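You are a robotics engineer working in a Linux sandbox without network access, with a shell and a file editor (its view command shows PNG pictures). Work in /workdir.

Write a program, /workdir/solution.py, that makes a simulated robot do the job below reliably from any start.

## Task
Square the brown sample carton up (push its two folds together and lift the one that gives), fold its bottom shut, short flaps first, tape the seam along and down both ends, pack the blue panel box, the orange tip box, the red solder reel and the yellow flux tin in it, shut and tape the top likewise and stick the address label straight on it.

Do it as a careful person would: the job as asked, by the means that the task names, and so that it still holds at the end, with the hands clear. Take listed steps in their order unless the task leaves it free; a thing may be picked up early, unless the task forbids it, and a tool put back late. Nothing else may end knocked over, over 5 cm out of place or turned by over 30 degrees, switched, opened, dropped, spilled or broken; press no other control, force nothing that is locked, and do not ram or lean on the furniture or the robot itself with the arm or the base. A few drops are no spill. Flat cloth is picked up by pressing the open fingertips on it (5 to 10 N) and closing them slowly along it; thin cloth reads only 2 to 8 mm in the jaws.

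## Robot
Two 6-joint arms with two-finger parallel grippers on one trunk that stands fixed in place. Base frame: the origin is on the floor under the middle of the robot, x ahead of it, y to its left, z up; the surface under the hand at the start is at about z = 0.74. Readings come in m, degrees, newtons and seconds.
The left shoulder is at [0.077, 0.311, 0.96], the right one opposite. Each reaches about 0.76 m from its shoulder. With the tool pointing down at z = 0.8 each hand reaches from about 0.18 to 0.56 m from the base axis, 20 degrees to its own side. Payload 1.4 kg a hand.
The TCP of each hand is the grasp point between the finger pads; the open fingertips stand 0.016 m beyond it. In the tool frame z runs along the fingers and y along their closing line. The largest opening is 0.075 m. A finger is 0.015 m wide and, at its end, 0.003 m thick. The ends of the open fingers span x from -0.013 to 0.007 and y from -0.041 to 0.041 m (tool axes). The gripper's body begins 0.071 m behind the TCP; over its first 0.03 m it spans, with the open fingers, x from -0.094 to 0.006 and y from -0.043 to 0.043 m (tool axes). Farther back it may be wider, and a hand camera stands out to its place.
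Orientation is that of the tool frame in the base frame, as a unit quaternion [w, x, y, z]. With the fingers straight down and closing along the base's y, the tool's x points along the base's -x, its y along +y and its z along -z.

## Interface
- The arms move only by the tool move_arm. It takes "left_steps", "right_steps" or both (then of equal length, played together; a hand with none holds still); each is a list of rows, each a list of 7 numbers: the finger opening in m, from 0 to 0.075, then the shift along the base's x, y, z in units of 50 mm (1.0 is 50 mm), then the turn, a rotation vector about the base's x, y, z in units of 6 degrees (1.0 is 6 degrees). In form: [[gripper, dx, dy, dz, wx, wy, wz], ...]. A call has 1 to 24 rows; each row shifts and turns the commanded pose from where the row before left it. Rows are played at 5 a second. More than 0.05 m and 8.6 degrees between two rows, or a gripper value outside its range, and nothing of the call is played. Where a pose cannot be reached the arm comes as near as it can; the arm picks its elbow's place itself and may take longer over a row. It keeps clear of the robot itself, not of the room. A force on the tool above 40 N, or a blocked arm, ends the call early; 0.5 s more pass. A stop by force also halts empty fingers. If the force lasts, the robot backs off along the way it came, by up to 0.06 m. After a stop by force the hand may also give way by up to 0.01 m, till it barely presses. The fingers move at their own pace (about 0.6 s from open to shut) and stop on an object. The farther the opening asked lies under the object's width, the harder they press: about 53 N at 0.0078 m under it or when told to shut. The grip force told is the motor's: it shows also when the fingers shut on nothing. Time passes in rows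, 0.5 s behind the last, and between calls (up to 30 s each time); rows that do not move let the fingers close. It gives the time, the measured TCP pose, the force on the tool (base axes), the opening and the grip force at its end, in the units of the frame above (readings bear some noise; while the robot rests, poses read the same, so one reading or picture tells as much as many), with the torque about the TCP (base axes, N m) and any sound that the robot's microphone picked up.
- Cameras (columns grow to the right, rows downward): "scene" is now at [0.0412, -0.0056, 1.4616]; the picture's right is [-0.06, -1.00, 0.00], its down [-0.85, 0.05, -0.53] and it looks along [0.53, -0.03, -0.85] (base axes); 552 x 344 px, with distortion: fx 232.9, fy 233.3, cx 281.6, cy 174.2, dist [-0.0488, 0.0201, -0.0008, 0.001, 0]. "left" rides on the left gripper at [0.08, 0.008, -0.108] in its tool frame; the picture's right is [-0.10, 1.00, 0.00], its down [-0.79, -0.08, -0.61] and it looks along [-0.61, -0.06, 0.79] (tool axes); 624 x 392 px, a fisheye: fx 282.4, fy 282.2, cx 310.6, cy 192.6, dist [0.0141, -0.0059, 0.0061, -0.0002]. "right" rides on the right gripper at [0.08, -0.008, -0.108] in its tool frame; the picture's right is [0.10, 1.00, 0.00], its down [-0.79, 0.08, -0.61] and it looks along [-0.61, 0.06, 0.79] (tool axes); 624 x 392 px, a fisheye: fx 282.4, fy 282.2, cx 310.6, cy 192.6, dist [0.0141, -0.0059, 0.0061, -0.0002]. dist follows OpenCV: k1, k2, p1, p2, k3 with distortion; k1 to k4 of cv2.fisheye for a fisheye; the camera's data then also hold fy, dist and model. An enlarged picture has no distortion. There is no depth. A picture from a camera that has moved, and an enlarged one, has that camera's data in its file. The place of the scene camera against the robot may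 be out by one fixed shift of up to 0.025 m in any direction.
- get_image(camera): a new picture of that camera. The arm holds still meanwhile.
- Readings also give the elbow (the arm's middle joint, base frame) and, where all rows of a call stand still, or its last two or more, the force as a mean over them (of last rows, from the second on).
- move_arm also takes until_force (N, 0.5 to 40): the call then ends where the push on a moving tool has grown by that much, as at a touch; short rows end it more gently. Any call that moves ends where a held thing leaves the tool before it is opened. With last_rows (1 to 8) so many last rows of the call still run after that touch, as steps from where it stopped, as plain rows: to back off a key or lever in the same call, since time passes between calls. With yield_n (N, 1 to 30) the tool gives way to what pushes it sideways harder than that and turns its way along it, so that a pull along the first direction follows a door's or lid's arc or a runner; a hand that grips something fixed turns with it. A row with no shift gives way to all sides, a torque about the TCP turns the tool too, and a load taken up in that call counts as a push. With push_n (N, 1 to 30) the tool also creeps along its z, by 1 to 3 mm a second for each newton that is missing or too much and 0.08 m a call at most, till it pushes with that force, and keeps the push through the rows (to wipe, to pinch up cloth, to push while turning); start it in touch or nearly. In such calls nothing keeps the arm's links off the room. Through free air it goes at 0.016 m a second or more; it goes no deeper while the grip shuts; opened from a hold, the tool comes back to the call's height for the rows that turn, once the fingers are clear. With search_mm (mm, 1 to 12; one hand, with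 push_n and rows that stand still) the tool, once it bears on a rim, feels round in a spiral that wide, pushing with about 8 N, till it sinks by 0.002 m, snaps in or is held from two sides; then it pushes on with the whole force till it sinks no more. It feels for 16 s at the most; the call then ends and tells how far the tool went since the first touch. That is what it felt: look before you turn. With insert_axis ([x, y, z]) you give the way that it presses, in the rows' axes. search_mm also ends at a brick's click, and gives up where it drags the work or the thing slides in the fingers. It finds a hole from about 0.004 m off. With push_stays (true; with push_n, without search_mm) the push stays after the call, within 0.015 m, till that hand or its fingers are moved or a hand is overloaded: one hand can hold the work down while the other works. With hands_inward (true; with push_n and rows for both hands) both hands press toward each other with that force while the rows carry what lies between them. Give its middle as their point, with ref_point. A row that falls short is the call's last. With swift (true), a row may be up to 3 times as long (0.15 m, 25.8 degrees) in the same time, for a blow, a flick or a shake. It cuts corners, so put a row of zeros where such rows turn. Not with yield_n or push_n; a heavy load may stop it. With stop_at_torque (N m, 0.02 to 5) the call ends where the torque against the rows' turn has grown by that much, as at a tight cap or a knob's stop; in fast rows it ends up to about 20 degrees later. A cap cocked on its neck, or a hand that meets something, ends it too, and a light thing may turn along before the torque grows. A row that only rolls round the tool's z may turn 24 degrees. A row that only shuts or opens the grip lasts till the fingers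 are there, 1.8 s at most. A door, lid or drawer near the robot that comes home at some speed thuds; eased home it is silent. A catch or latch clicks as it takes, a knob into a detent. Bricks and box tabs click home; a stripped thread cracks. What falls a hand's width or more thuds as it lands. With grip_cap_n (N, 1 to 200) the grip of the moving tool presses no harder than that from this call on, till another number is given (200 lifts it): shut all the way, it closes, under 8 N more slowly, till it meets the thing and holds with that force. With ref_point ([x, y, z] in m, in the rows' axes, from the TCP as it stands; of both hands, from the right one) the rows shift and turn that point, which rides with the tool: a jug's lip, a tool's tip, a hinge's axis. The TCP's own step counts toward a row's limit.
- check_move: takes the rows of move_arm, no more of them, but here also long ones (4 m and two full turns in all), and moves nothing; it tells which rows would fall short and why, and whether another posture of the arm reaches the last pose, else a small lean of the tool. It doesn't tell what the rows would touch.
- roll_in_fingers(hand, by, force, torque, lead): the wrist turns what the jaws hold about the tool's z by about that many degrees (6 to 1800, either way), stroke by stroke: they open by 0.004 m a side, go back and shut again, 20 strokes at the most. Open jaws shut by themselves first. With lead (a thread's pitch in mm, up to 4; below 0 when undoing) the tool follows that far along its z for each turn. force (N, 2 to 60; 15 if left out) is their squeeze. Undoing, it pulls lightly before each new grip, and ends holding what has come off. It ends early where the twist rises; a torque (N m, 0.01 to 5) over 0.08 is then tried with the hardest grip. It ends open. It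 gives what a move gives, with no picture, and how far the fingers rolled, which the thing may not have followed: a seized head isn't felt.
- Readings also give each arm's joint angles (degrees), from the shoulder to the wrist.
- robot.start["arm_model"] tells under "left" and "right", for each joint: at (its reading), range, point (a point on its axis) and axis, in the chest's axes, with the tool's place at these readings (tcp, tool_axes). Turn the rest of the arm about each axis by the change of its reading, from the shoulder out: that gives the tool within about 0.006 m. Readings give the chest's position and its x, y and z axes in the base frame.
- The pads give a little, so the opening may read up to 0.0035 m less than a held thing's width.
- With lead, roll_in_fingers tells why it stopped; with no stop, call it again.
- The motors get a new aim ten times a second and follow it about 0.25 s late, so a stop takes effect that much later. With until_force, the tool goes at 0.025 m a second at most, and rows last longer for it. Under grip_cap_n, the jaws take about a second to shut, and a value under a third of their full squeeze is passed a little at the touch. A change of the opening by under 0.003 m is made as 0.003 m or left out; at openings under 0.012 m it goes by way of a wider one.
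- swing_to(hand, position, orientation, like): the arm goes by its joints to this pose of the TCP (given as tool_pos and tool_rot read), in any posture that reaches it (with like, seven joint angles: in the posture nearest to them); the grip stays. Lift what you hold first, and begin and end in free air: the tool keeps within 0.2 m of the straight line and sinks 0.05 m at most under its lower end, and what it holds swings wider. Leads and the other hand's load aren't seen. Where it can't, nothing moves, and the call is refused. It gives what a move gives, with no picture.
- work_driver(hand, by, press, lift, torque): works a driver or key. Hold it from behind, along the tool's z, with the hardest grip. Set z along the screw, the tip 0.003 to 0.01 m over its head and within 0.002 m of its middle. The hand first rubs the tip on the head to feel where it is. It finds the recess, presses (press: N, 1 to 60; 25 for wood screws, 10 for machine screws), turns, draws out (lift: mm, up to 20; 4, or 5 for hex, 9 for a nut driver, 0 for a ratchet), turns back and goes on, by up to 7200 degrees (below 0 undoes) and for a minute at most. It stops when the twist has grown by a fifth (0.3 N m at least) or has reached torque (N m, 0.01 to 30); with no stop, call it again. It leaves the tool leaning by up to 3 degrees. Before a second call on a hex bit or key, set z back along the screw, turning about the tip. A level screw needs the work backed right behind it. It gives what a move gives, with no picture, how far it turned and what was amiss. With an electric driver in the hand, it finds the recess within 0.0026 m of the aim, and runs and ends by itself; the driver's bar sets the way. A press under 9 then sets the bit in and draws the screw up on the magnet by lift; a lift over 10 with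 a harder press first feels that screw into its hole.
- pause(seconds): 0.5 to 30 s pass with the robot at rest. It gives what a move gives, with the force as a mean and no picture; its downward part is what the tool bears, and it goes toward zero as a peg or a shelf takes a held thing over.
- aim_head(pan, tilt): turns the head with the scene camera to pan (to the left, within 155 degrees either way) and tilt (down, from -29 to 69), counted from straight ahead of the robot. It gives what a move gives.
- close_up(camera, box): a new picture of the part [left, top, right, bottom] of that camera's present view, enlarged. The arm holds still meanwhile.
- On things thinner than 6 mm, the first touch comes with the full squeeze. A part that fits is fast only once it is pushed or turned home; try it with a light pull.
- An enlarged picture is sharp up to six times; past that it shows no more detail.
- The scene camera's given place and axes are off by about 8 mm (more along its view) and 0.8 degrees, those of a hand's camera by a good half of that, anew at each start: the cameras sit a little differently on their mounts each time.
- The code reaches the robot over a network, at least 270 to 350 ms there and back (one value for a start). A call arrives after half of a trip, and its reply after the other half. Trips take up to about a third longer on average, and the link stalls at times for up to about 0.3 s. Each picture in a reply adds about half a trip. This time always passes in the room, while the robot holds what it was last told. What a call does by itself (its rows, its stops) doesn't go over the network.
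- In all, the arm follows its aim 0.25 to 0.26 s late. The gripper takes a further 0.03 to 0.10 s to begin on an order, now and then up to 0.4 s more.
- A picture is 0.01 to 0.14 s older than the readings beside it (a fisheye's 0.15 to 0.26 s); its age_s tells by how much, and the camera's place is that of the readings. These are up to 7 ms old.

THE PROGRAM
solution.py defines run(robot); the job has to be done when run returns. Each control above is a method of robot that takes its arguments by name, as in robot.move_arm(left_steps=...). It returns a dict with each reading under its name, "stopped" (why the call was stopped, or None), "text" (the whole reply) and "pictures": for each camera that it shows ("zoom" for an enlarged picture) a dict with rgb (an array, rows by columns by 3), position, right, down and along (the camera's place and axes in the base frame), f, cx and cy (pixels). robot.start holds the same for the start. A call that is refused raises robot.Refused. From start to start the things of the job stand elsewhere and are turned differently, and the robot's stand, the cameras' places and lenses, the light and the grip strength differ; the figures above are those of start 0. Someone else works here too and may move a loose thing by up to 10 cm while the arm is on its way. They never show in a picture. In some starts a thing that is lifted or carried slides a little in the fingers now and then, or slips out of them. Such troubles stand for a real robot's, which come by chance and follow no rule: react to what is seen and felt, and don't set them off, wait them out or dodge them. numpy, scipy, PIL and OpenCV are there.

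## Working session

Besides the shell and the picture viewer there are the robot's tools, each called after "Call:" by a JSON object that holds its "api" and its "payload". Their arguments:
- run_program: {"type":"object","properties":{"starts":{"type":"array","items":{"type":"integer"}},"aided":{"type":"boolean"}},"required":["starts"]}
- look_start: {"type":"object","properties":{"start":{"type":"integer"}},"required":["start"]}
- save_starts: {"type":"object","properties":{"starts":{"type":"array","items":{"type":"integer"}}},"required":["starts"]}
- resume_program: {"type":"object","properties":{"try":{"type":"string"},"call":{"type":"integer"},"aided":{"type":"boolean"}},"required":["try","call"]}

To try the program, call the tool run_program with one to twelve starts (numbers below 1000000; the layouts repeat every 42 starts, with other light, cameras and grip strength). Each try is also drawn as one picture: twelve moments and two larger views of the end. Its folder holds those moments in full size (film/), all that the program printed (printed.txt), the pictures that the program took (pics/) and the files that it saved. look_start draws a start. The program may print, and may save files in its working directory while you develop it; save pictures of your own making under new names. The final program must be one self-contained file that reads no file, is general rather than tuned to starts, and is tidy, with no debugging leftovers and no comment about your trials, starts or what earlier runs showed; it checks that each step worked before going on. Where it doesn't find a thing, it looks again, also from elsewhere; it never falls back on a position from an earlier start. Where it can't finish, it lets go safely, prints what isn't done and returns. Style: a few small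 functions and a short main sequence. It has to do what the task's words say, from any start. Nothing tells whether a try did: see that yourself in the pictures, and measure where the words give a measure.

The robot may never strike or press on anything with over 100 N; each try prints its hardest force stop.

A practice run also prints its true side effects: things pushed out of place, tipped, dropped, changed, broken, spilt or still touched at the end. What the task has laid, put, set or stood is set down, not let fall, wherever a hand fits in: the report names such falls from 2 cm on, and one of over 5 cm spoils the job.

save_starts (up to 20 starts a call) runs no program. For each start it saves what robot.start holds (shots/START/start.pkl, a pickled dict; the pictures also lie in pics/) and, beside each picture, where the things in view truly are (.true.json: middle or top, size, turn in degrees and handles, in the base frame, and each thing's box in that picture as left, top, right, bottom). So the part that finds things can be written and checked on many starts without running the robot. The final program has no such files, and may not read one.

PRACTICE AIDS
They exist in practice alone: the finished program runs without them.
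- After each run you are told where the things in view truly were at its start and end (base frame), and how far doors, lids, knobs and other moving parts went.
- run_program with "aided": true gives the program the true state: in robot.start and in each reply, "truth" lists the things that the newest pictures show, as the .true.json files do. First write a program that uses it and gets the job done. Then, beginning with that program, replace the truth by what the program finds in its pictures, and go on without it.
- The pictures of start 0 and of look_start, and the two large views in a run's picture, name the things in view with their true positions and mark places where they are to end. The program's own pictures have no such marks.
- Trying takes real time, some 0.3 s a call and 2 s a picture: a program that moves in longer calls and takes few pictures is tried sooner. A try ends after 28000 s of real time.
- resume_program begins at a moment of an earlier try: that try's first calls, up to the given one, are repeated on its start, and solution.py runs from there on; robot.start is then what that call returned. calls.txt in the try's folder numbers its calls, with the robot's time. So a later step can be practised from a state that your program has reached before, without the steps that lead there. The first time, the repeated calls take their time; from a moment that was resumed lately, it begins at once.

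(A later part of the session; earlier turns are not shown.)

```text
truly, at the end (base frame, m): brown sample carton middle [0.436, 0.043, 0.79], turned -39.0 degrees; blue panel box middle [0.358, -0.037, 0.765], turned 125.0 degrees; brown sample carton inside top [0.388, -0.017, 0.748], turned -39.0 degrees; orange tip box middle [0.447, -0.021, 0.759], turned 140.0 degrees; red solder reel middle [0.342, 0.042, 0.763], turned -149.0 degrees; yellow flux tin middle [0.429, -0.078, 0.762], turned -64.0 degrees; address label middle [0.369, -0.045, 0.841], turned -129.0 degrees; label feeder middle [0.332, 0.31, 0.777], turned -105.0 degrees; red tape gun middle [0.395, -0.308, 0.769], turned 10.0 degrees; brown sample carton back wall middle [0.34, -0.077, 0.79], turned to 90.2 degrees (shut 90.0, open 0.0); brown sample carton back top flap middle [0.364, -0.048, 0.839], turned to 88.9 degrees (shut 90.0, open 0.0); brown sample carton left wall middle [0.301, 0.053, 0.79], turned to 89.8 degrees (shut 90.0, open 0.0); brown sample carton left top flap middle [0.33, 0.029, 0.835], turned to 89.7 degrees (shut 90.0, open 0.0); brown sample carton right top flap middle [0.445, -0.064, 0.835], turned to 89.7 degrees (shut 90.0, open 0.0); brown sample carton right wall middle [0.475, -0.087, 0.79], turned to 89.8 degrees (shut 90.0, open 0.0)
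truly, parts that move: brown sample carton left bottom flap turns from 90 (shut) to 0 (open) degrees: 0 at the start, 0 to 145.1 on the way, 89.7 at the end; brown sample carton left wall turns from 90 (shut) to 0 (open) degrees: 2 at the start, 2 to 135 on the way, 89.8 at the end; brown sample carton front bottom flap turns from 90 (shut) to 0 (open) degrees: 0 at the start, 0 to 90.3 on the way, 89.9 at the end; brown sample carton left top flap turns from 90 (shut) to 0 (open) degrees: 0 at the start, -76.1 to 127.8 on the way, 89.7 at the end; brown sample carton front top flap turns from 90 (shut) to 0 (open) degrees: 0 at the start, -0.7 to 90.3 on the way, 89.9 at the end; brown sample carton back bottom flap turns from 90 (shut) to 0 (open) degrees: 0 at the start, -1.7 to 90.3 on the way, 89.9 at the end; brown sample carton back wall turns from 90 (shut) to 0 (open) degrees: 178 at the start, 45 to 178 on the way, 90.2 at the end; brown sample carton right bottom flap turns from 90 (shut) to 0 (open) degrees: -0 at the start, -0 to 138.2 on the way, 89.7 at the end

start 38: the program ran to its end; ended at 2107 s after 1109 calls; force stops 0; side effects: none; picture: runs/147_start38/film.png
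truly, at the start (base frame, m): brown sample carton middle [0.358, 0.015, 0.742], turned -79.0 degrees; blue panel box middle [0.514, 0.196, 0.759], turned 156.0 degrees; brown sample carton inside top [0.317, 0.007, 0.818], turned -79.0 degrees; orange tip box middle [0.626, -0.419, 0.752], turned 80.0 degrees; red solder reel middle [0.424, 0.414, 0.756], turned -107.0 degrees; yellow flux tin middle [0.279, -0.527, 0.755], turned -113.0 degrees; address label middle [0.338, 0.213, 0.815], turned -82.0 degrees; red tape gun middle [0.369, -0.356, 0.769], turned 10.0 degrees; label feeder middle [0.371, 0.218, 0.777], turned -82.0 degrees; brown sample carton right bottom flap middle [0.313, -0.183, 0.744], turned to -0.0 degrees (shut 90.0, open 0.0); brown sample carton back bottom flap middle [0.303, -0.149, 0.751], turned to 0.0 degrees (shut 90.0, open 0.0); brown sample carton right wall middle [0.394, -0.167, 0.744], turned to 2.0 degrees (shut 90.0, open 0.0); brown sample carton back wall middle [0.387, -0.132, 0.751], turned to 178.0 degrees (shut 90.0, open 0.0)
truly, at the end (base frame, m): brown sample carton middle [0.44, 0.033, 0.79], turned -34.0 degrees; blue panel box middle [0.37, -0.049, 0.765], turned -34.0 degrees; brown sample carton inside top [0.397, -0.031, 0.748], turned -34.0 degrees; orange tip box middle [0.438, -0.022, 0.759], turned -34.0 degrees; red solder reel middle [0.35, 0.034, 0.763], turned 19.0 degrees; yellow flux tin middle [0.437, -0.092, 0.762], turned -120.0 degrees; address label middle [0.393, -0.075, 0.841], turned -122.0 degrees; red tape gun middle [0.382, -0.366, 0.769], turned 9.0 degrees; label feeder middle [0.371, 0.218, 0.777], turned -82.0 degrees; brown sample carton back wall middle [0.355, -0.095, 0.79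], turned to 90.1 degrees (shut 90.0, open 0.0); brown sample carton back top flap middle [0.376, -0.063, 0.838], turned to 89.4 degrees (shut 90.0, open 0.0); brown sample carton right top flap middle [0.459, -0.072, 0.834], turned to 89.7 degrees (shut 90.0, open 0.0); brown sample carton left wall middle [0.304, 0.031, 0.79], turned to 89.9 degrees (shut 90.0, open 0.0); brown sample carton back bottom flap middle [0.376, -0.063, 0.742], turned to 90.0 degrees (shut 90.0, open 0.0); brown sample carton right wall middle [0.49, -0.093, 0.79], turned to 89.9 degrees (shut 90.0, open 0.0); brown sample carton left top flap middle [0.336, 0.01, 0.834], turned to 89.7 degrees (shut 90.0, open 0.0)
truly, parts that move: brown sample carton right bottom flap turns from 90 (shut) to 0 (open) degrees: -0 at the start, -0 to 147.2 on the way, 89.7 at the end; brown sample carton back bottom flap turns from 90 (shut) to 0 (open) degrees: 0 at the start, -2.8 to 90.3 on the way, 90 at the end; brown sample carton right wall turns from 90 (shut) to 0 (open) degrees: 2 at the start, 2 to 133.2 on the way, 89.9 at the end; brown sample carton back wall turns from 90 (shut) to 0 (open) degrees: 178 at the start, 46.8 to 178 on the way, 90.1 at the end; brown sample carton back top flap turns from 90 (shut) to 0 (open) degrees: 0 at the start, -4.1 to 90.3 on the way, 89.4 at the end; brown sample carton front top flap turns from 90 (shut) to 0 (open) degrees: 0 at the start, -0.7 to 90.3 on the way, 89.8 at the end; brown sample carton left top flap turns from 90 (shut) to 0 (open) degrees: 0 at the start, -75.1 to 129.2 on the way, 89.7 at the end; brown sample carton left wall turns from 90 (shut) to 0 (open) degrees: 2 at the start, 2 to 133.2 on the way, 89.9 at the end

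start 39: the program ran to its end; ended at 1623 s after 834 calls; force stops 0; side effects: none; picture: runs/147_start39/film.png
truly, at the start (base frame, m): brown sample carton middle [0.394, 0.03, 0.742], turned -89.0 degrees; blue panel box middle [0.643, 0.233, 0.759], turned -149.0 degrees; brown sample carton inside top [0.352, 0.029, 0.818], turned -89.0 degrees; orange tip box middle [0.601, -0.493, 0.752], turned -133.0 degrees; red solder reel middle [0.513, 0.251, 0.756], turned -142.0 degrees; yellow flux tin middle [0.586, -0.131, 0.755], turned 38.0 degrees; address label middle [0.351, 0.318, 0.815], turned -113.0 degrees; brown sample carton back bottom flap middle [0.311, -0.121, 0.751], turned to 0.0 degrees (shut 90.0, open 0.0); brown sample carton back wall middle [0.397, -0.12, 0.751], turned to 178.0 degrees (shut 90.0, open 0.0); brown sample carton front bottom flap middle [0.308, 0.028, 0.742], turned to 0.0 degrees (shut 90.0, open 0.0); brown sample carton back top flap middle [0.483, -0.118, 0.751], turned to 0.0 degrees (shut 90.0, open 0.0); brown sample carton left bottom flap middle [0.311, 0.064, 0.748], turned to 0.0 degrees (shut 90.0, open 0.0); label feeder middle [0.381, 0.305, 0.777], turned -113.0 degrees; brown sample carton left wall middle [0.393, 0.065, 0.748], turned to 2.0 degrees (shut 90.0, open 0.0); red tape gun middle [0.469, -0.306, 0.769], turned 10.0 degrees; brown sample carton front top flap middle [0.48, 0.032, 0.742], turned to 0.0 degrees (shut 90.0, open 0.0)
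truly, at the end (base frame, m): brown sample carton middle [0.343, -0.08, 0.79], turned 135.0 degrees; blue panel box middle [0.437, -0.007, 0.765], turned 142.0 degrees; brown sample carton inside top [0.398, -0.025, 0.748], turned 135.0 degrees; orange tip box middle [0.341, -0.02, 0.759], turned -44.0 degrees; red solder reel middle [0.433, -0.098, 0.763], turned 175.0 degrees; yellow flux tin middle [0.364, 0.046, 0.762], turned 148.0 degrees; address label middle [0.351, 0.318, 0.815], turned -113.0 degrees; brown sample carton back wall middle [0.452, 0.029, 0.79], turned to 90.1 degrees (shut 90.0, open 0.0); brown sample carton front top flap middle [0.365, -0.058, 0.861], turned to 52.4 degrees (shut 90.0, open 0.0); brown sample carton back top flap middle [0.43, 0.008, 0.861], turned to 52.7 degrees (shut 90.0, open 0.0); brown sample carton front bottom flap middle [0.37, -0.053, 0.742], turned to 90.0 degrees (shut 90.0, open 0.0); brown sample carton back bottom flap middle [0.425, 0.002, 0.742], turned to 90.0 degrees (shut 90.0, open 0.0); brown sample carton right top flap middle [0.345, 0.027, 0.836], turned to 87.2 degrees (shut 90.0, open 0.0); brown sample carton left top flap middle [0.45, -0.077, 0.836], turned to 87.2 degrees (shut 90.0, open 0.0); brown sample carton right wall middle [0.319, 0.054, 0.79], turned to 89.9 degrees (shut 90.0, open 0.0); brown sample carton right bottom flap middle [0.346, 0.027, 0.745], turned to 89.7 degrees (shut 90.0, open 0.0)
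truly, parts that move: brown sample carton back bottom flap turns from 90 (shut) to 0 (open) degrees: 0 at the start, -3.1 to 90.3 on the way, 90 at the end; brown sample carton back wall turns from 90 (shut) to 0 (open) degrees: 178 at the start, 45 to 178 on the way, 90.1 at the end; brown sample carton front bottom flap turns from 90 (shut) to 0 (open) degrees: 0 at the start, 0 to 90.3 on the way, 90 at the end; brown sample carton back top flap turns from 90 (shut) to 0 (open) degrees: 0 at the start, -1 to 90.3 on the way, 52.7 at the end; brown sample carton left bottom flap turns from 90 (shut) to 0 (open) degrees: 0 at the start, 0 to 146.6 on the way, 89.7 at the end; brown sample carton left wall turns from 90 (shut) to 0 (open) degrees: 2 at the start, 2 to 135 on the way, 89.9 at the end; brown sample carton front top flap turns from 90 (shut) to 0 (open) degrees: 0 at the start, -0.5 to 90.3 on the way, 52.4 at the end; brown sample carton right bottom flap turns from 90 (shut) to 0 (open) degrees: -0 at the start, -0 to 146.1 on the way, 89.7 at the end

start 40: the program ran to its end; ended at 2043 s after 1043 calls; force stops 0; side effects: none; picture: runs/147_start40/film.png
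truly, at the start (base frame, m): blue panel box middle [0.316, 0.47, 0.759], turned 115.0 degrees; brown sample carton inside top [0.377, 0.121, 0.818], turned -122.0 degrees; orange tip box middle [0.615, -0.33, 0.752], turned 37.0 degrees; red solder reel middle [0.647, 0.282, 0.756], turned 22.0 degrees; yellow flux tin middle [0.556, -0.102, 0.755], turned -119.0 degrees; address label middle [0.378, 0.341, 0.815], turned -92.0 degrees; label feeder middle [0.41, 0.34, 0.777], turned -92.0 degrees; brown sample carton left bottom flap middle [0.362, 0.172, 0.748], turned to 0.0 degrees (shut 90.0, open 0.0); brown sample carton front bottom flap middle [0.34, 0.145, 0.742], turned to 0.0 degrees (shut 90.0, open 0.0); red tape gun middle [0.369, -0.256, 0.769], turned 10.0 degrees; brown sample carton left wall middle [0.432, 0.128, 0.748], turned to 2.0 degrees (shut 90.0, open 0.0); brown sample carton back bottom flap middle [0.259, 0.018, 0.751], turned to 0.0 degrees (shut 90.0, open 0.0); brown sample carton left top flap middle [0.501, 0.084, 0.748], turned to 0.0 degrees (shut 90.0, open 0.0); brown sample carton front top flap middle [0.485, 0.052, 0.742], turned to 0.0 degrees (shut 90.0, open 0.0); brown sample carton right bottom flap middle [0.244, -0.014, 0.744], turned to -0.0 degrees (shut 90.0, open 0.0); brown sample carton back wall middle [0.332, -0.028, 0.751], turned to 178.0 degrees (shut 90.0, open 0.0)
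truly, at the end (base frame, m): brown sample carton middle [0.441, 0.041, 0.79], turned -43.0 degrees; blue panel box middle [0.355, -0.031, 0.765], turned 146.0 degrees; brown sample carton inside top [0.388, -0.015, 0.748], turned -43.0 degrees; orange tip box middle [0.451, -0.019, 0.759], turned -52.0 degrees; red solder reel middle [0.355, 0.062, 0.763], turned 133.0 degrees; address label middle [0.365, -0.037, 0.841], turned -133.0 degrees; label feeder middle [0.41, 0.339, 0.777], turned -92.0 degrees; red tape gun middle [0.367, -0.261, 0.769], turned 7.0 degrees; brown sample carton back wall middle [0.337, -0.072, 0.79], turned to 90.7 degrees (shut 90.0, open 0.0); brown sample carton left wall middle [0.307, 0.061, 0.79], turned to 89.3 degrees (shut 90.0, open 0.0); brown sample carton left top flap middle [0.335, 0.035, 0.834], turned to 89.6 degrees (shut 90.0, open 0.0); brown sample carton back top flap middle [0.363, -0.044, 0.838], turned to 89.4 degrees (shut 90.0, open 0.0); brown sample carton right top flap middle [0.442, -0.066, 0.834], turned to 89.7 degrees (shut 90.0, open 0.0); brown sample carton right wall middle [0.47, -0.092, 0.79], turned to 89.3 degrees (shut 90.0, open 0.0); brown sample carton front top flap middle [0.415, 0.013, 0.84], turned to 86.8 degrees (shut 90.0, open 0.0)
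truly, parts that move: brown sample carton left bottom flap turns from 90 (shut) to 0 (open) degrees: 0 at the start, 0 to 150.9 on the way, 89.7 at the end; brown sample carton front bottom flap turns from 90 (shut) to 0 (open) degrees: 0 at the start, -1.5 to 90.3 on the way, 90 at the end; brown sample carton left wall turns from 90 (shut) to 0 (open) degrees: 2 at the start, 2 to 135 on the way, 89.3 at the end; brown sample carton back bottom flap turns from 90 (shut) to 0 (open) degrees: 0 at the start, -5.4 to 90.3 on the way, 90 at the end; brown sample carton left top flap turns from 90 (shut) to 0 (open) degrees: 0 at the start, -76.2 to 129 on the way, 89.6 at the end; brown sample carton front top flap turns from 90 (shut) to 0 (open) degrees: 0 at the start, -1 to 90.3 on the way, 86.8 at the end; brown sample carton right bottom flap turns from 90 (shut) to 0 (open) degrees: -0 at the start, -0 to 145.7 on the way, 89.7 at the end; brown sample carton back wall turns from 90 (shut) to 0 (open) degrees: 178 at the start, 45 to 178 on the way, 90.7 at the end

start 41: the program ran to its end; ended at 2492 s after 1353 calls; force stops 0; side effects: none; picture: runs/147_start41/film.png
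truly, at the start (base frame, m): blue panel box middle [0.626, 0.095, 0.759], turned 87.0 degrees; brown sample carton inside top [0.334, 0.092, 0.818], turned -79.0 degrees; orange tip box middle [0.587, -0.418, 0.752], turned -108.0 degrees; red solder reel middle [0.574, 0.298, 0.756], turned 80.0 degrees; yellow flux tin middle [0.384, -0.46, 0.755], turned -165.0 degrees; address label middle [0.332, 0.352, 0.815], turned -98.0 degrees; brown sample carton left wall middle [0.369, 0.134, 0.748], turned to 2.0 degrees (shut 90.0, open 0.0); brown sample carton left bottom flap middle [0.288, 0.118, 0.748], turned to 0.0 degrees (shut 90.0, open 0.0); brown sample carton left top flap middle [0.45, 0.15, 0.748], turned to 0.0 degrees (shut 90.0, open 0.0); label feeder middle [0.365, 0.348, 0.777], turned -98.0 degrees; brown sample carton front bottom flap middle [0.291, 0.083, 0.742], turned to 0.0 degrees (shut 90.0, open 0.0); brown sample carton front top flap middle [0.46, 0.116, 0.742], turned to 0.0 degrees (shut 90.0, open 0.0); brown sample carton back wall middle [0.405, -0.047, 0.751], turned to 178.0 degrees (shut 90.0, open 0.0); red tape gun middle [0.419, -0.256, 0.769], turned 10.0 degrees; brown sample carton back bottom flap middle [0.32, -0.064, 0.751], turned to 0.0 degrees (shut 90.0, open 0.0); brown sample carton back top flap middle [0.489, -0.031, 0.751], turned to 0.0 degrees (shut 90.0, open 0.0)
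truly, at the end (base frame, m): brown sample carton middle [0.437, 0.046, 0.79], turned -39.0 degrees; blue panel box middle [0.376, -0.047, 0.765], turned 138.0 degrees; brown sample carton inside top [0.389, -0.014, 0.748], turned -39.0 degrees; orange tip box middle [0.454, -0.019, 0.759], turned 138.0 degrees; red solder reel middle [0.346, 0.035, 0.763], turned -175.0 degrees; yellow flux tin middle [0.437, -0.085, 0.762], turned -175.0 degrees; address label middle [0.385, -0.049, 0.84], turned -125.0 degrees; label feeder middle [0.365, 0.348, 0.777], turned -98.0 degrees; red tape gun middle [0.414, -0.256, 0.769], turned 9.0 degrees; brown sample carton back wall middle [0.34, -0.074, 0.79], turned to 89.6 degrees (shut 90.0, open 0.0); brown sample carton left wall middle [0.301, 0.055, 0.79], turned to 90.4 degrees (shut 90.0, open 0.0); brown sample carton left top flap middle [0.33, 0.031, 0.834], turned to 89.7 degrees (shut 90.0, open 0.0); brown sample carton back top flap middle [0.364, -0.044, 0.838], turned to 89.5 degrees (shut 90.0, open 0.0); brown sample carton right top flap middle [0.446, -0.06, 0.834], turned to 89.7 degrees (shut 90.0, open 0.0); brown sample carton right wall middle [0.476, -0.084, 0.79], turned to 90.4 degrees (shut 90.0, open 0.0)
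truly, parts that move: brown sample carton left wall turns from 90 (shut) to 0 (open) degrees: 2 at the start, 2 to 135 on the way, 90.4 at the end; brown sample carton left bottom flap turns from 90 (shut) to 0 (open) degrees: 0 at the start, 0 to 150.3 on the way, 89.7 at the end; brown sample carton left top flap turns from 90 (shut) to 0 (open) degrees: 0 at the start, -71.2 to 127.4 on the way, 89.7 at the end; brown sample carton front bottom flap turns from 90 (shut) to 0 (open) degrees: 0 at the start, -2.7 to 90.3 on the way, 90 at the end; brown sample carton front top flap turns from 90 (shut) to 0 (open) degrees: 0 at the start, -6.1 to 90.3 on the way, 89.9 at the end; brown sample carton back wall turns from 90 (shut) to 0 (open) degrees: 178 at the start, 45 to 178 on the way, 89.6 at the end; brown sample carton back bottom flap turns from 90 (shut) to 0 (open) degrees: 0 at the start, -4.8 to 90.3 on the way, 90 at the end; brown sample carton back top flap turns from 90 (shut) to 0 (open) degrees: 0 at the start, -1.4 to 90.3 on the way, 89.5 at the end

start 62: the program ran to its end; ended at 1234 s after 626 calls; force stops 5, the hardest at 40 N; side effects: none; picture: runs/147_start62/film.png
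truly, at the start (base frame, m): blue panel box middle [0.554, 0.306, 0.759], turned -171.0 degrees; brown sample carton inside top [0.369, 0.076, 0.818], turned -59.0 degrees; orange tip box middle [0.636, -0.157, 0.752], turned -66.0 degrees; red solder reel middle [0.451, 0.5, 0.756], turned 95.0 degrees; yellow flux tin middle [0.757, -0.253, 0.755], turned 17.0 degrees; address label middle [0.309, 0.368, 0.815], turned -112.0 degrees; brown sample carton front bottom flap middle [0.331, 0.053, 0.742], turned to 0.0 degrees (shut 90.0, open 0.0); brown sample carton left bottom flap middle [0.317, 0.085, 0.748], turned to 0.0 degrees (shut 90.0, open 0.0); brown sample carton back bottom flap middle [0.409, -0.075, 0.751], turned to 0.0 degrees (shut 90.0, open 0.0); brown sample carton left wall middle [0.387, 0.128, 0.748], turned to 2.0 degrees (shut 90.0, open 0.0); brown sample carton back wall middle [0.483, -0.031, 0.751], turned to 178.0 degrees (shut 90.0, open 0.0); label feeder middle [0.34, 0.356, 0.777], turned -112.0 degrees; brown sample carton left top flap middle [0.458, 0.17, 0.748], turned to 0.0 degrees (shut 90.0, open 0.0); red tape gun middle [0.419, -0.256, 0.769], turned 10.0 degrees; brown sample carton front top flap middle [0.479, 0.142, 0.742], turned to 0.0 degrees (shut 90.0, open 0.0); brown sample carton back top flap middle [0.557, 0.014, 0.751], turned to 0.0 degrees (shut 90.0, open 0.0)
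truly, at the end (base frame, m): brown sample carton middle [0.33, -0.095, 0.79], turned 82.0 degrees; blue panel box middle [0.428, -0.099, 0.765], turned 82.0 degrees; brown sample carton inside top [0.406, -0.106, 0.748], turned 82.0 degrees; orange tip box middle [0.612, -0.3, 0.752], turned -83.0 degrees; red solder reel middle [0.372, -0.156, 0.763], turned -29.0 degrees; yellow flux tin middle [0.796, -0.335, 0.755], turned 18.0 degrees; address label middle [0.309, 0.368, 0.815], turned -112.0 degrees; label feeder middle [0.34, 0.356, 0.777], turned -112.0 degrees; brown sample carton back wall middle [0.482, -0.114, 0.79], turned to 91.1 degrees (shut 90.0, open 0.0); brown sample carton back top flap middle [0.482, -0.114, 0.877], turned to -0.3 degrees (shut 90.0, open 0.0); brown sample carton left wall middle [0.39, -0.215, 0.79], turned to 88.9 degrees (shut 90.0, open 0.0); brown sample carton back bottom flap middle [0.444, -0.109, 0.742], turned to 89.9 degrees (shut 90.0, open 0.0); brown sample carton left bottom flap middle [0.395, -0.177, 0.746], turned to 89.7 degrees (shut 90.0, open 0.0); brown sample carton left top flap middle [0.389, -0.221, 0.872], turned to -8.2 degrees (shut 90.0, open 0.0); leaflet middle [0.795, 0.012, 0.873], turned -92.0 degrees; red tape gun middle [0.306, -0.468, 0.769], turned 42.0 degrees
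truly, parts that move: brown sample carton front bottom flap turns from 90 (shut) to 0 (open) degrees: 0 at the start, 0 to 90.5 on the way, 90 at the end; brown sample carton left bottom flap turns from 90 (shut) to 0 (open) degrees: 0 at the start, 0 to 152.5 on the way, 89.7 at the end; brown sample carton back bottom flap turns from 90 (shut) to 0 (open) degrees: 0 at the start, -7.1 to 90.5 on the way, 89.9 at the end; brown sample carton left wall turns from 90 (shut) to 0 (open) degrees: 2 at the start, 2 to 135 on the way, 88.9 at the end; brown sample carton back wall turns from 90 (shut) to 0 (open) degrees: 178 at the start, 45 to 178 on the way, 91.1 at the end; brown sample carton left top flap turns from 90 (shut) to 0 (open) degrees: 0 at the start, -22.7 to 0 on the way, -8.2 at the end; brown sample carton front top flap turns from 90 (shut) to 0 (open) degrees: 0 at the start, -4.4 to 2.8 on the way, 0.6 at the end; brown sample carton back top flap turns from 90 (shut) to 0 (open) degrees: 0 at the start, -0.8 to 7.4 on the way, -0.3 at the end

start 67: the program ran to its end; ended at 2204 s after 1097 calls; force stops 3, the hardest at 40 N; side effects: none; picture: runs/147_start67/film.png
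truly, at the start (base frame, m): blue panel box middle [0.676, -0.099, 0.759], turned 72.0 degrees; brown sample carton inside top [0.397, -0.047, 0.818], turned -100.0 degrees; orange tip box middle [0.604, -0.563, 0.752], turned -1.0 degrees; red solder reel middle [0.612, 0.261, 0.756], turned -170.0 degrees; yellow flux tin middle [0.648, -0.21, 0.755], turned -133.0 degrees; address label middle [0.446, 0.196, 0.815], turned -100.0 degrees; brown sample carton back bottom flap middle [0.327, -0.186, 0.751], turned to 0.0 degrees (shut 90.0, open 0.0); brown sample carton back wall middle [0.411, -0.202, 0.751], turned to 178.0 degrees (shut 90.0, open 0.0); brown sample carton left bottom flap middle [0.363, -0.005, 0.748], turned to 0.0 degrees (shut 90.0, open 0.0); brown sample carton front bottom flap middle [0.353, -0.039, 0.742], turned to 0.0 degrees (shut 90.0, open 0.0); brown sample carton back top flap middle [0.496, -0.217, 0.751], turned to 0.0 degrees (shut 90.0, open 0.0); brown sample carton left wall middle [0.445, -0.02, 0.748], turned to 2.0 degrees (shut 90.0, open 0.0); brown sample carton front top flap middle [0.523, -0.07, 0.742], turned to 0.0 degrees (shut 90.0, open 0.0); brown sample carton left top flap middle [0.526, -0.034, 0.748], turned to 0.0 degrees (shut 90.0, open 0.0); label feeder middle [0.478, 0.19, 0.777], turned -100.0 degrees; red tape gun middle [0.469, -0.406, 0.769], turned 10.0 degrees
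truly, at the end (base frame, m): brown sample carton middle [0.433, 0.017, 0.79], turned -36.0 degrees; blue panel box middle [0.365, -0.068, 0.764], turned 141.0 degrees; brown sample carton inside top [0.388, -0.045, 0.748], turned -36.0 degrees; orange tip box middle [0.423, -0.04, 0.758], turned -34.0 degrees; red solder reel middle [0.351, 0.013, 0.763], turned -73.0 degrees; yellow flux tin middle [0.419, -0.106, 0.762], turned -173.0 degrees; address label middle [0.373, -0.078, 0.84], turned -126.0 degrees; red tape gun middle [0.466, -0.408, 0.769], turned 10.0 degrees; brown sample carton back wall middle [0.342, -0.107, 0.79], turned to 89.8 degrees (shut 90.0, open 0.0); brown sample carton back top flap middle [0.365, -0.076, 0.838], turned to 90.1 degrees (shut 90.0, open 0.0); label feeder middle [0.478, 0.19, 0.777], turned -101.0 degrees; brown sample carton right top flap middle [0.448, -0.088, 0.834], turned to 89.8 degrees (shut 90.0, open 0.0); brown sample carton right wall middle [0.478, -0.111, 0.79], turned to 90.2 degrees (shut 90.0, open 0.0); brown sample carton back bottom flap middle [0.365, -0.076, 0.742], turned to 90.0 degrees (shut 90.0, open 0.0); brown sample carton left wall middle [0.297, 0.021, 0.79], turned to 90.2 degrees (shut 90.0, open 0.0); brown sample carton left top flap middle [0.328, -0.002, 0.834], turned to 89.8 degrees (shut 90.0, open 0.0)
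truly, parts that move: brown sample carton back bottom flap turns from 90 (shut) to 0 (open) degrees: 0 at the start, -5.3 to 90.4 on the way, 90 at the end; brown sample carton back wall turns from 90 (shut) to 0 (open) degrees: 178 at the start, 45 to 178 on the way, 89.8 at the end; brown sample carton left bottom flap turns from 90 (shut) to 0 (open) degrees: 0 at the start, 0 to 158.1 on the way, 89.7 at the end; brown sample carton front bottom flap turns from 90 (shut) to 0 (open) degrees: 0 at the start, -0.3 to 90.4 on the way, 90 at the end; brown sample carton back top flap turns from 90 (shut) to 0 (open) degrees: 0 at the start, -3.1 to 90.3 on the way, 90.1 at the end; brown sample carton left wall turns from 90 (shut) to 0 (open) degrees: 2 at the start, 2 to 135 on the way, 90.2 at the end; brown sample carton front top flap turns from 90 (shut) to 0 (open) degrees: 0 at the start, -3.3 to 90.3 on the way, 90 at the end; brown sample carton left top flap turns from 90 (shut) to 0 (open) degrees: 0 at the start, -79 to 135.2 on the way, 89.8 at the end
```

```bash
cd /workdir; dev/s2 147 2>&1 | cut -c1-170 | head -90; for n in 36 39; do echo "=== $n"; tail -22 runs/147_start$n/log.txt | cut -c1-190; done
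```

```text
--- 147_start32 home 1119 t=2162  label skew 1.5719 true [ 10 -30 100] 1.0
--- 147_start33 home 1041 t=2029  label skew 0.6431 true [ 5 -33 101] 1.0
 ! 468 ['(left hand): the held thing left the tool']
 in carton blue False [-471 212 19] yaw -36 tilt 0
--- 147_start34 home 1008 t=2028  label skew 0.0 true [ 1 -33 101] 0.0
 ! 349 ['(right hand): the held thing left the tool']
 PRINT Taping once more, as the tape gun slipped out.
 PRINT fallen gun Gun(roll=0) (0.248,-0.496,17,0) [0.25, -0.51, 0.769] 16.0 0
--- 147_start35 home 1015 t=2046  label skew 0.0 true [ 10 -30 101] -1.0
--- 147_start36 tape2 991 t=1946  label skew 0.0 true [ 8 -33 101] -1.0
 ! 1115 ["left hand out of reach: row 19 (row 19: the arm would meet the robot's body; short by 0.003 m and 2.0 deg
 ! 1116 ["left hand out of reach: row 1 (row 1: the arm would meet the robot's body; short by 0.009 m and 5.0 degre
 ! 1117 ["left hand out of reach: row 1 (row 1: the arm would meet the robot's body; short by 0.008 m and 5.0 degre
 raise Trouble('the %s arm was stopped on its way' % hand)
<run_path>.Trouble: the left arm was stopped on its way
--- 147_start37 home 948 t=1849  label skew 0.0 true [ 3 -34 101] 0.0
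 ! 668 ['(left hand): the held thing left the tool']
--- 147_start38 home 1109 t=2107  label skew 1.8453 true [ 21 -39 101] 2.0
 ! 234 ['(left hand): the held thing left the tool']
 ! 419 ['heard: thud', '(right hand): the held thing left the tool']
 PRINT fallen gun Gun(roll=0) (0.675,-0.387,152,0) None None None
--- 147_start39 long2 762 t=1495 
 PRINT kept old spot carton 0.015
 raise Trouble('the carton does not come to its place')
<run_path>.Trouble: the carton does not come to its place
--- 147_start40 home 1043 t=2042  label skew -1.4147 true [ -3 -32 101] 0.0
--- 147_start41 home 1353 t=2491  label skew 4.2441 true [ 19 -29 100] 4.0
 ! 395 ['(left hand): the arm was blocked (hand on the other arm)']
 ! 506 ['(right hand): the held thing left the tool']
 moved carton 13 0.205
 ! 785 ['(left hand): the held thing left the tool']
 in carton blue False [-313 193 51] yaw -25 tilt 0
 ! 1046 ['(right hand): the held thing left the tool']
--- 147_start62 over 506 t=986 
 ! 276 ['(right hand): the held thing left the tool']
 moved yellow flux tin 91 10683.000
 ! 617 ['(right hand):  40 N']
 ! 618 ['(right hand):  40 N']
 ! 624 ['(right hand):  40 N']
 ! 625 ['(right hand):  40 N']
 ! 626 ['(right hand):  40 N']
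--- 147_start67 home 1097 t=2204  label skew 0.0 true [ 8 -35 100] 0.0
 ! 87 ['(left hand):  40 N']
 ! 89 ['(left hand):  40 N']
 ! 323 ['(right hand): the held thing left the tool']
 ! 1029 ['(left hand):  40 N']
=== 36
  low comfort push_feeder -2.08
  ! 1115 move_arm ["left hand out of reach: row 19 (row 19: the arm would meet the robot's body; short by 0.003 m and 2.0 degrees)"]
  ! 1116 move_arm ["left hand out of reach: row 1 (row 1: the arm would meet the robot's body; short by 0.009 m and 5.0 degrees)"]
  ! 1117 move_arm ["left hand out of reach: row 1 (row 1: the arm would meet the robot's body; short by 0.008 m and 5.0 degrees)"]
^^^
  File "solution.py", line 2222, in stick_label
    push_feeder(bench, home)
    ~~~~~~~~~~~^^^^^^^^^^^^^
  File "solution.py", line 2082, in push_feeder
    near, touch, end = (stage['left'] for stage in bench.approach(FEEDER, plan))
                                                   ~~~~~~~~~~~~~~^^^^^^^^^^^^^^
  File "solution.py", line 1045, in approach
    self.go(stages[0])
    ~~~~~~~^^^^^^^^^^^
  File "solution.py", line 924, in go
    arms.travel(hand, stage[hand], obstacles)
    ~~~~~~~~~~~^^^^^^^^^^^^^^^^^^^^^^^^^^^^^^
  File "solution.py", line 494, in travel
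    raise Trouble('the %s arm was stopped on its way' % hand)
<run_path>.Trouble: the left arm was stopped on its way

real 2711 sim 2165 calls 1117
=== 39
#816 t=1591 find carton (0.398,-0.028,-45,58) m0.02 err -2,0,0 tilt 90 bbf=90 btf=52 bw=90 fbf=90 ftf=52 ltf=87 rbf=89 rtf=87 rw=89
#824 t=1605 find carton (0.398,-0.028,-45,65) m0.02 err -1,-1,0 tilt 90 bbf=90 btf=52 bw=90 fbf=90 ftf=52 ltf=87 rbf=89 rtf=87 rw=89
#827 t=1609 find carton (0.398,-0.027,-44,62) m0.02 err -1,0,0 tilt 90 bbf=90 btf=52 bw=90 fbf=90 ftf=52 lbf=89 ltf=87 lw=89 rtf=87
#834 t=1622 find carton (0.397,-0.025,-44,62) m0.02 err -1,0,0 tilt 90 bbf=90 btf=52 bw=90 fbf=90 ftf=52 ltf=87 rbf=89 rtf=87 rw=89
Traceback (most recent call last):
  File "solution.py", line 2391, in steps
    D.tag=name; D.b=b; f(b); mark(b,name)
                       ~^^^
  File "solution.py", line 2502, in g
    f(b); shot(b,.17)
    ~^^^
  File "solution.py", line 1861, in tape_seam
    if lay_strip(bench) and taped(bench):
       ~~~~~~~~~^^^^^^^
  File "solution.py", line 1821, in lay_strip
    bring(bench, -40)
    ~~~~~^^^^^^^^^^^^
  File "solution.py", line 1438, in bring
    raise Trouble('the carton does not come to its place')
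<run_path>.Trouble: the carton does not come to its place

real 2112 sim 1622 calls 834
```

```bash
cd /workdir; sed -n '/== over/,$p' runs/147_start62/log.txt | cut -c1-150 | sed 's/ [lrfb][bt]f=-\?[0-9]*//g' | head -70; grep -n "find tin\|find box\|find reel" runs/147_start62/log.txt | head -12 | cut -c1-100
```

```text
== over  call 506  t=986
#510 t=998 find carton (0.381,-0.022,-94,3) m0.02 err 0,2,0 tilt 90 bw=91 lw=89 rw=89
#517 t=1010 find carton (0.395,-0.019,-91,3) m0.02 err 0,3,0 tilt 90 bw=91 lw=88 rw=88
#521 t=1023 find carton (0.396,-0.019,-91,4) m0.01 err 1,3,0 tilt 90 bw=91 lw=88 rw=88
#540 t=1067 find carton (0.404,-0.090,-98,-10) m0.03 err -1,8,0 tilt 90 bw=91 lw=88 rw=88
#543 t=1076 find box (0.554,0.306,-169,0) m0.11 err 0,0,1
   hand sees blue [1 6] -4
#555 t=1100 find carton (0.406,-0.091,-99,-10) m0.02 err 1,7,0 tilt 90 bw=91 lw=88 rw=88
   in carton blue True [ 9 23 26] yaw 3 tilt 0
#574 t=1132 find reel (0.452,0.498,-90,0) m0.01 err 1,-2,0
   hand sees red [-2  6] 0
#587 t=1158 find carton (0.408,-0.097,-98,-5) m0.01 err 2,3,0 tilt 90 bw=91 lw=88
   in carton red True [ 64 -27  23] yaw 70 tilt 0
#607 t=1191 find tin (0.754,-0.251,-90,0) m0.01 err -3,2,0
   no match yellow flux tin
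#614 t=1203 find tin (0.793,-0.333,-90,0) m0.01 err -3,2,0
   moved yellow flux tin 91 10683.000
  low comfort drag -1.51
#616 t=1209 find tin (0.793,-0.332,-90,0) m0.00 err -3,3,0
  ! 617 move_arm ['stopped in row 6 (right hand): the force on the tool passed its limit at 40 N']
  ! 618 move_arm ['stopped in row 6 (right hand): the force on the tool passed its limit at 40 N']
#623 t=1224 find tin (0.793,-0.332,-90,0) m0.01 err -3,3,0
  low comfort drag -1.53
  ! 624 move_arm ['stopped in row 18 (right hand): the force on the tool passed its limit at 40 N']
  ! 625 move_arm ['stopped in row 3 (right hand): the force on the tool passed its limit at 40 N']
  ! 626 move_arm ['stopped in row 3 (right hand): the force on the tool passed its limit at 40 N']
h, name, kind.size[2] * Z - .012 * unit(shift) @ spot.axes, shift, 4)      # pressed ahead, it tips
    ~~~~^^^^^^^^^^^^^^^^^^^^^^^^^^^^^^^^^^^^^^^^^^^^^^^^^^^^^^^^^^^^^^^^^^^^^^^^^^
  File "solution.py", line 1072, in drag
    near, *stages = bench.approach(name, plan)
                    ~~~~~~~~~~~~~~^^^^^^^^^^^^
  File "solution.py", line 1045, in approach
    self.go(stages[0])
    ~~~~~~~^^^^^^^^^^^
  File "solution.py", line 924, in go
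    arms.travel(hand, stage[hand], obstacles)
    ~~~~~~~~~~~^^^^^^^^^^^^^^^^^^^^^^^^^^^^^^
  File "solution.py", line 494, in travel
    raise Trouble('the %s arm was stopped on its way' % hand)
<run_path>.Trouble: the right arm was stopped on its way

real 1481 sim 1234 calls 626
4:#29 t=47 find box (0.554,0.306,-169,0) m0.11 err 0,0,1
5:#30 t=47 find box (0.633,-0.155,-65,0) m0.00 err -3,2,1
6:#31 t=47 find reel (0.451,0.498,-90,0) m0.03 err 0,-2,0
7:#32 t=47 find tin (0.754,-0.251,-90,0) m0.01 err -3,2,0
13:#53 t=89 find box (0.634,-0.155,-66,0) m0.00 err -2,2,0
14:#55 t=94 find box (0.634,-0.155,-66,0) m0.00 err -2,2,0
15:#62 t=112 find box (0.605,-0.171,-65,0) m0.00 err -2,2,1
17:#86 t=155 find box (0.609,-0.297,-83,0) m0.00 err -3,3,0
160:#543 t=1076 find box (0.554,0.306,-169,0) m0.11 err 0,0,1
164:#574 t=1132 find reel (0.452,0.498,-90,0) m0.01 err 1,-2,0
168:#607 t=1191 find tin (0.754,-0.251,-90,0) m0.01 err -3,2,0
170:#614 t=1203 find tin (0.793,-0.333,-90,0) m0.01 err -3,2,0
```

```bash
cd /workdir; grep -h "label skew" runs/14[057]_start*/log.txt | sed 's/np.float64//;s/np.int64//' | paste - - | awk '{$1=$2=$3=$4="";print}' | cut -c1-130 | head -40; grep -h -B6 -A4 "hand on the other arm" runs/147_start41/log.txt | cut -c1-150 | sed 's/ [lrfb][bt]f=-\?[0-9]*//g'; sed -n '/== long2/,$p' runs/147_start39/log.txt | cut -c1-70 | head -12; grep -h "find feeder\|scoop\|push_feeder" runs/147_start36/log.txt | cut -c1-80; grep -c "" solution.py; awk 'length>120' src/*.py | wc -l;  awk 'length>130' src/*.py | wc -l
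```

```text
    ((0.0), (0)) [0.355, -0.048, 0.915] 3.0 31 label skew 1.6977 true [ -4 -33 100] 2.0
    ((-0.7), (8)) [0.356, -0.037, 0.919] 12.0 21 label skew in hand ((0.0), (-9)) [0.393, -0.055, 0.921] 1.0 29
    [ 6 -30 100] 0.0 label skew in hand ((0.9), (-1)) [0.366, -0.041, 0.911] 5.0 32
    [ 10 -29 101] 2.0 label skew in hand ((3.1), (-10)) [0.314, -0.049, 0.926] 9.0 27
    [ -8 -38 101] 1.0 label skew in hand ((-0.5), (-5)) [0.365, -0.049, 0.911] 1.0 31
    [ 7 -33 100] -1.0 label skew in hand ((1.2), (-4)) [0.414, -0.048, 0.896] 7.0 33
    [ 22 -22 100] 1.0 label skew in hand ((0.0), (-7)) [0.358, -0.049, 0.913] 2.0 30
    [ 5 -30 100] -1.0 label skew in hand ((-1.5), (5)) [0.387, -0.072, 0.898] 9.0 32
    [ 1 -39 100] 0.0 label skew in hand ((1.6), (-10)) [0.36, -0.058, 0.927] 6.0 28
    [ 12 -36 100] 0.0 label skew in hand ((-0.6), (-21)) [0.335, -0.058, 0.931] 2.0 28
    [ -7 -34 102] -4.0 label skew in hand ((0.0), (-5)) [0.363, -0.068, 0.907] 2.0 32
    [ 6 -31 100] 1.0 label skew in hand ((-0.6), (-3)) [0.363, -0.045, 0.909] 185.0 147
    [ 122 -379 215] 30.0 label skew in hand None [0.246, -0.39, 0.955] 78.0 95
    ((4.1), (25)) [0.39, -0.019, 0.897] 26.0 34 label skew 9.4314 true [ 2 -21 100] 10.0
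    ((-0.6), (-2)) [0.373, -0.048, 0.908] 10.0 31 label skew 2.5593 true [ 7 -30 100] 2.0
    ((0.5), (-7)) [0.365, -0.052, 0.92] 5.0 29 label skew 0.7579 true [ 6 -34 100] 1.0
    ((0.0), (2)) [0.361, -0.033, 0.906] 8.0 32 label skew 1.3263 true [ 4 -33 101] 0.0
    ((0.7), (-2)) [0.365, -0.041, 0.909] 5.0 30 label skew 1.5719 true [ 10 -30 100] 1.0
    ((-0.7), (2)) [0.366, -0.035, 0.903] 3.0 32 label skew 0.6431 true [ 5 -33 101] 1.0
    ((0.0), (-14)) [0.346, -0.051, 0.928] 2.0 28 label skew 0.0 true [ 1 -33 101] 0.0
    ((2.2), (-4)) [0.366, -0.05, 0.905] 3.0 32 label skew 0.0 true [ 10 -30 101] -1.0
    ((0.0), (-14)) [0.355, -0.058, 0.921] 1.0 28 label skew 0.0 true [ 8 -33 101] -1.0
    ((-1.2), (-7)) [0.356, -0.048, 0.914] 6.0 29 label skew 0.0 true [ 3 -34 101] 0.0
    ((1.0), (-5)) [0.385, -0.072, 0.917] 14.0 29 label skew 1.8453 true [ 21 -39 101] 2.0
    ((0.0), (-1)) [0.359, -0.033, 0.916] 2.0 30 label skew -1.4147 true [ -3 -32 101] 0.0
    None [0.332, 0.352, 0.815] 37.0 0 label skew in hand ((-1.6), (15)) [0.388, -0.033, 0.895] 8.0 33
    [ 19 -29 100] 4.0 label skew in hand ((-2.3), (0)) [0.374, -0.075, 0.897] 7.0 33
    [ 8 -35 100] 0.0
   shear -1.5
   shear -1.2
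   shear -0.8
#341 t=597 find carton (0.392,-0.007,-94,98) m0.03 err 1,12,0 tilt 90 bw=90 lw=89 rw=89
   shear -0.1
#344 t=606 find carton (0.392,-0.016,-94,92) m0.10 err 1,4,0 tilt 90 bw=90 lw=89 rw=89
  ! 395 move_arm ['stopped in row 5 (left hand): the arm was blocked (hand on the other arm)']
#398 t=663 find carton (0.403,-0.080,-94,87) m0.08 err 0,-5,0 tilt 90 bw=88 lw=91 rw=91
#404 t=678 find carton (0.404,-0.069,-94,95) m0.10 err 1,6,0 tilt 90 bw=88 lw=91 rw=91
#409 t=689 find carton (0.392,-0.019,-88,88) m0.10 err 1,1,0 tilt 90 bw=92 lw=87 rw=87
#410 t=689 find carton (0.392,-0.019,-88,88) m0.10 err 1,1,0 tilt 90 bw=92 lw=87 rw=87
== long2  call 762  t=1495
#765 t=1502 find carton (0.380,-0.017,0,53) m0.01 err -7,0,0 tilt 90 b
#772 t=1518 find carton (0.398,-0.033,-48,64) m0.02 err -1,-1,0 tilt 9
#775 t=1522 find carton (0.398,-0.033,-48,66) m0.02 err -1,-1,0 tilt 9
#781 t=1534 find carton (0.397,-0.029,-47,59) m0.02 err -2,1,0 tilt 90
#784 t=1538 find carton (0.397,-0.030,-47,61) m0.02 err -2,0,0 tilt 90
#791 t=1551 find carton (0.398,-0.028,-46,59) m0.02 err -2,2,1 tilt 90
#794 t=1555 find carton (0.397,-0.029,-46,58) m0.02 err -3,1,0 tilt 90
#802 t=1569 find carton (0.398,-0.028,-45,60) m0.02 err -2,1,0 tilt 90
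#805 t=1573 find carton (0.397,-0.028,-45,58) m0.02 err -3,1,0 tilt 90
#813 t=1587 find carton (0.398,-0.028,-45,60) m0.02 err -2,0,0 tilt 90
#816 t=1591 find carton (0.398,-0.028,-45,58) m0.02 err -2,0,0 tilt 90
#28 t=46 find feeder (0.280,0.285,-90,0) m0.11 err -1,0,0
#992 t=1946 find feeder (0.280,0.285,-90,0) m0.11 err -1,0,0
#1000 t=1961 find feeder (0.280,0.286,-90,0) m0.12 err -1,1,0
#1019 t=1994 find feeder (0.282,0.344,-123,0) m0.17 err 0,0,0
#1025 t=2006 find feeder (0.281,0.344,-122,0) m0.17 err -1,0,0
#1042 t=2036 find feeder (0.297,0.379,-139,0) m0.16 err -1,1,0
   scoop 0.18 slope 69 [ 0. -1.  1.  0.]
#1044 t=2039 find feeder (0.297,0.379,-139,0) m0.14 err -1,1,0
#1097 t=2134 find feeder (0.297,0.379,-139,0) m0.03 err -1,1,0
#1114 t=2157 find feeder (0.254,0.317,-25,0) m0.06 err -3,-3,89
  low comfort push_feeder -2.08
    push_feeder(bench, home)
  File "solution.py", line 2082, in push_feeder
2510
45
7
```

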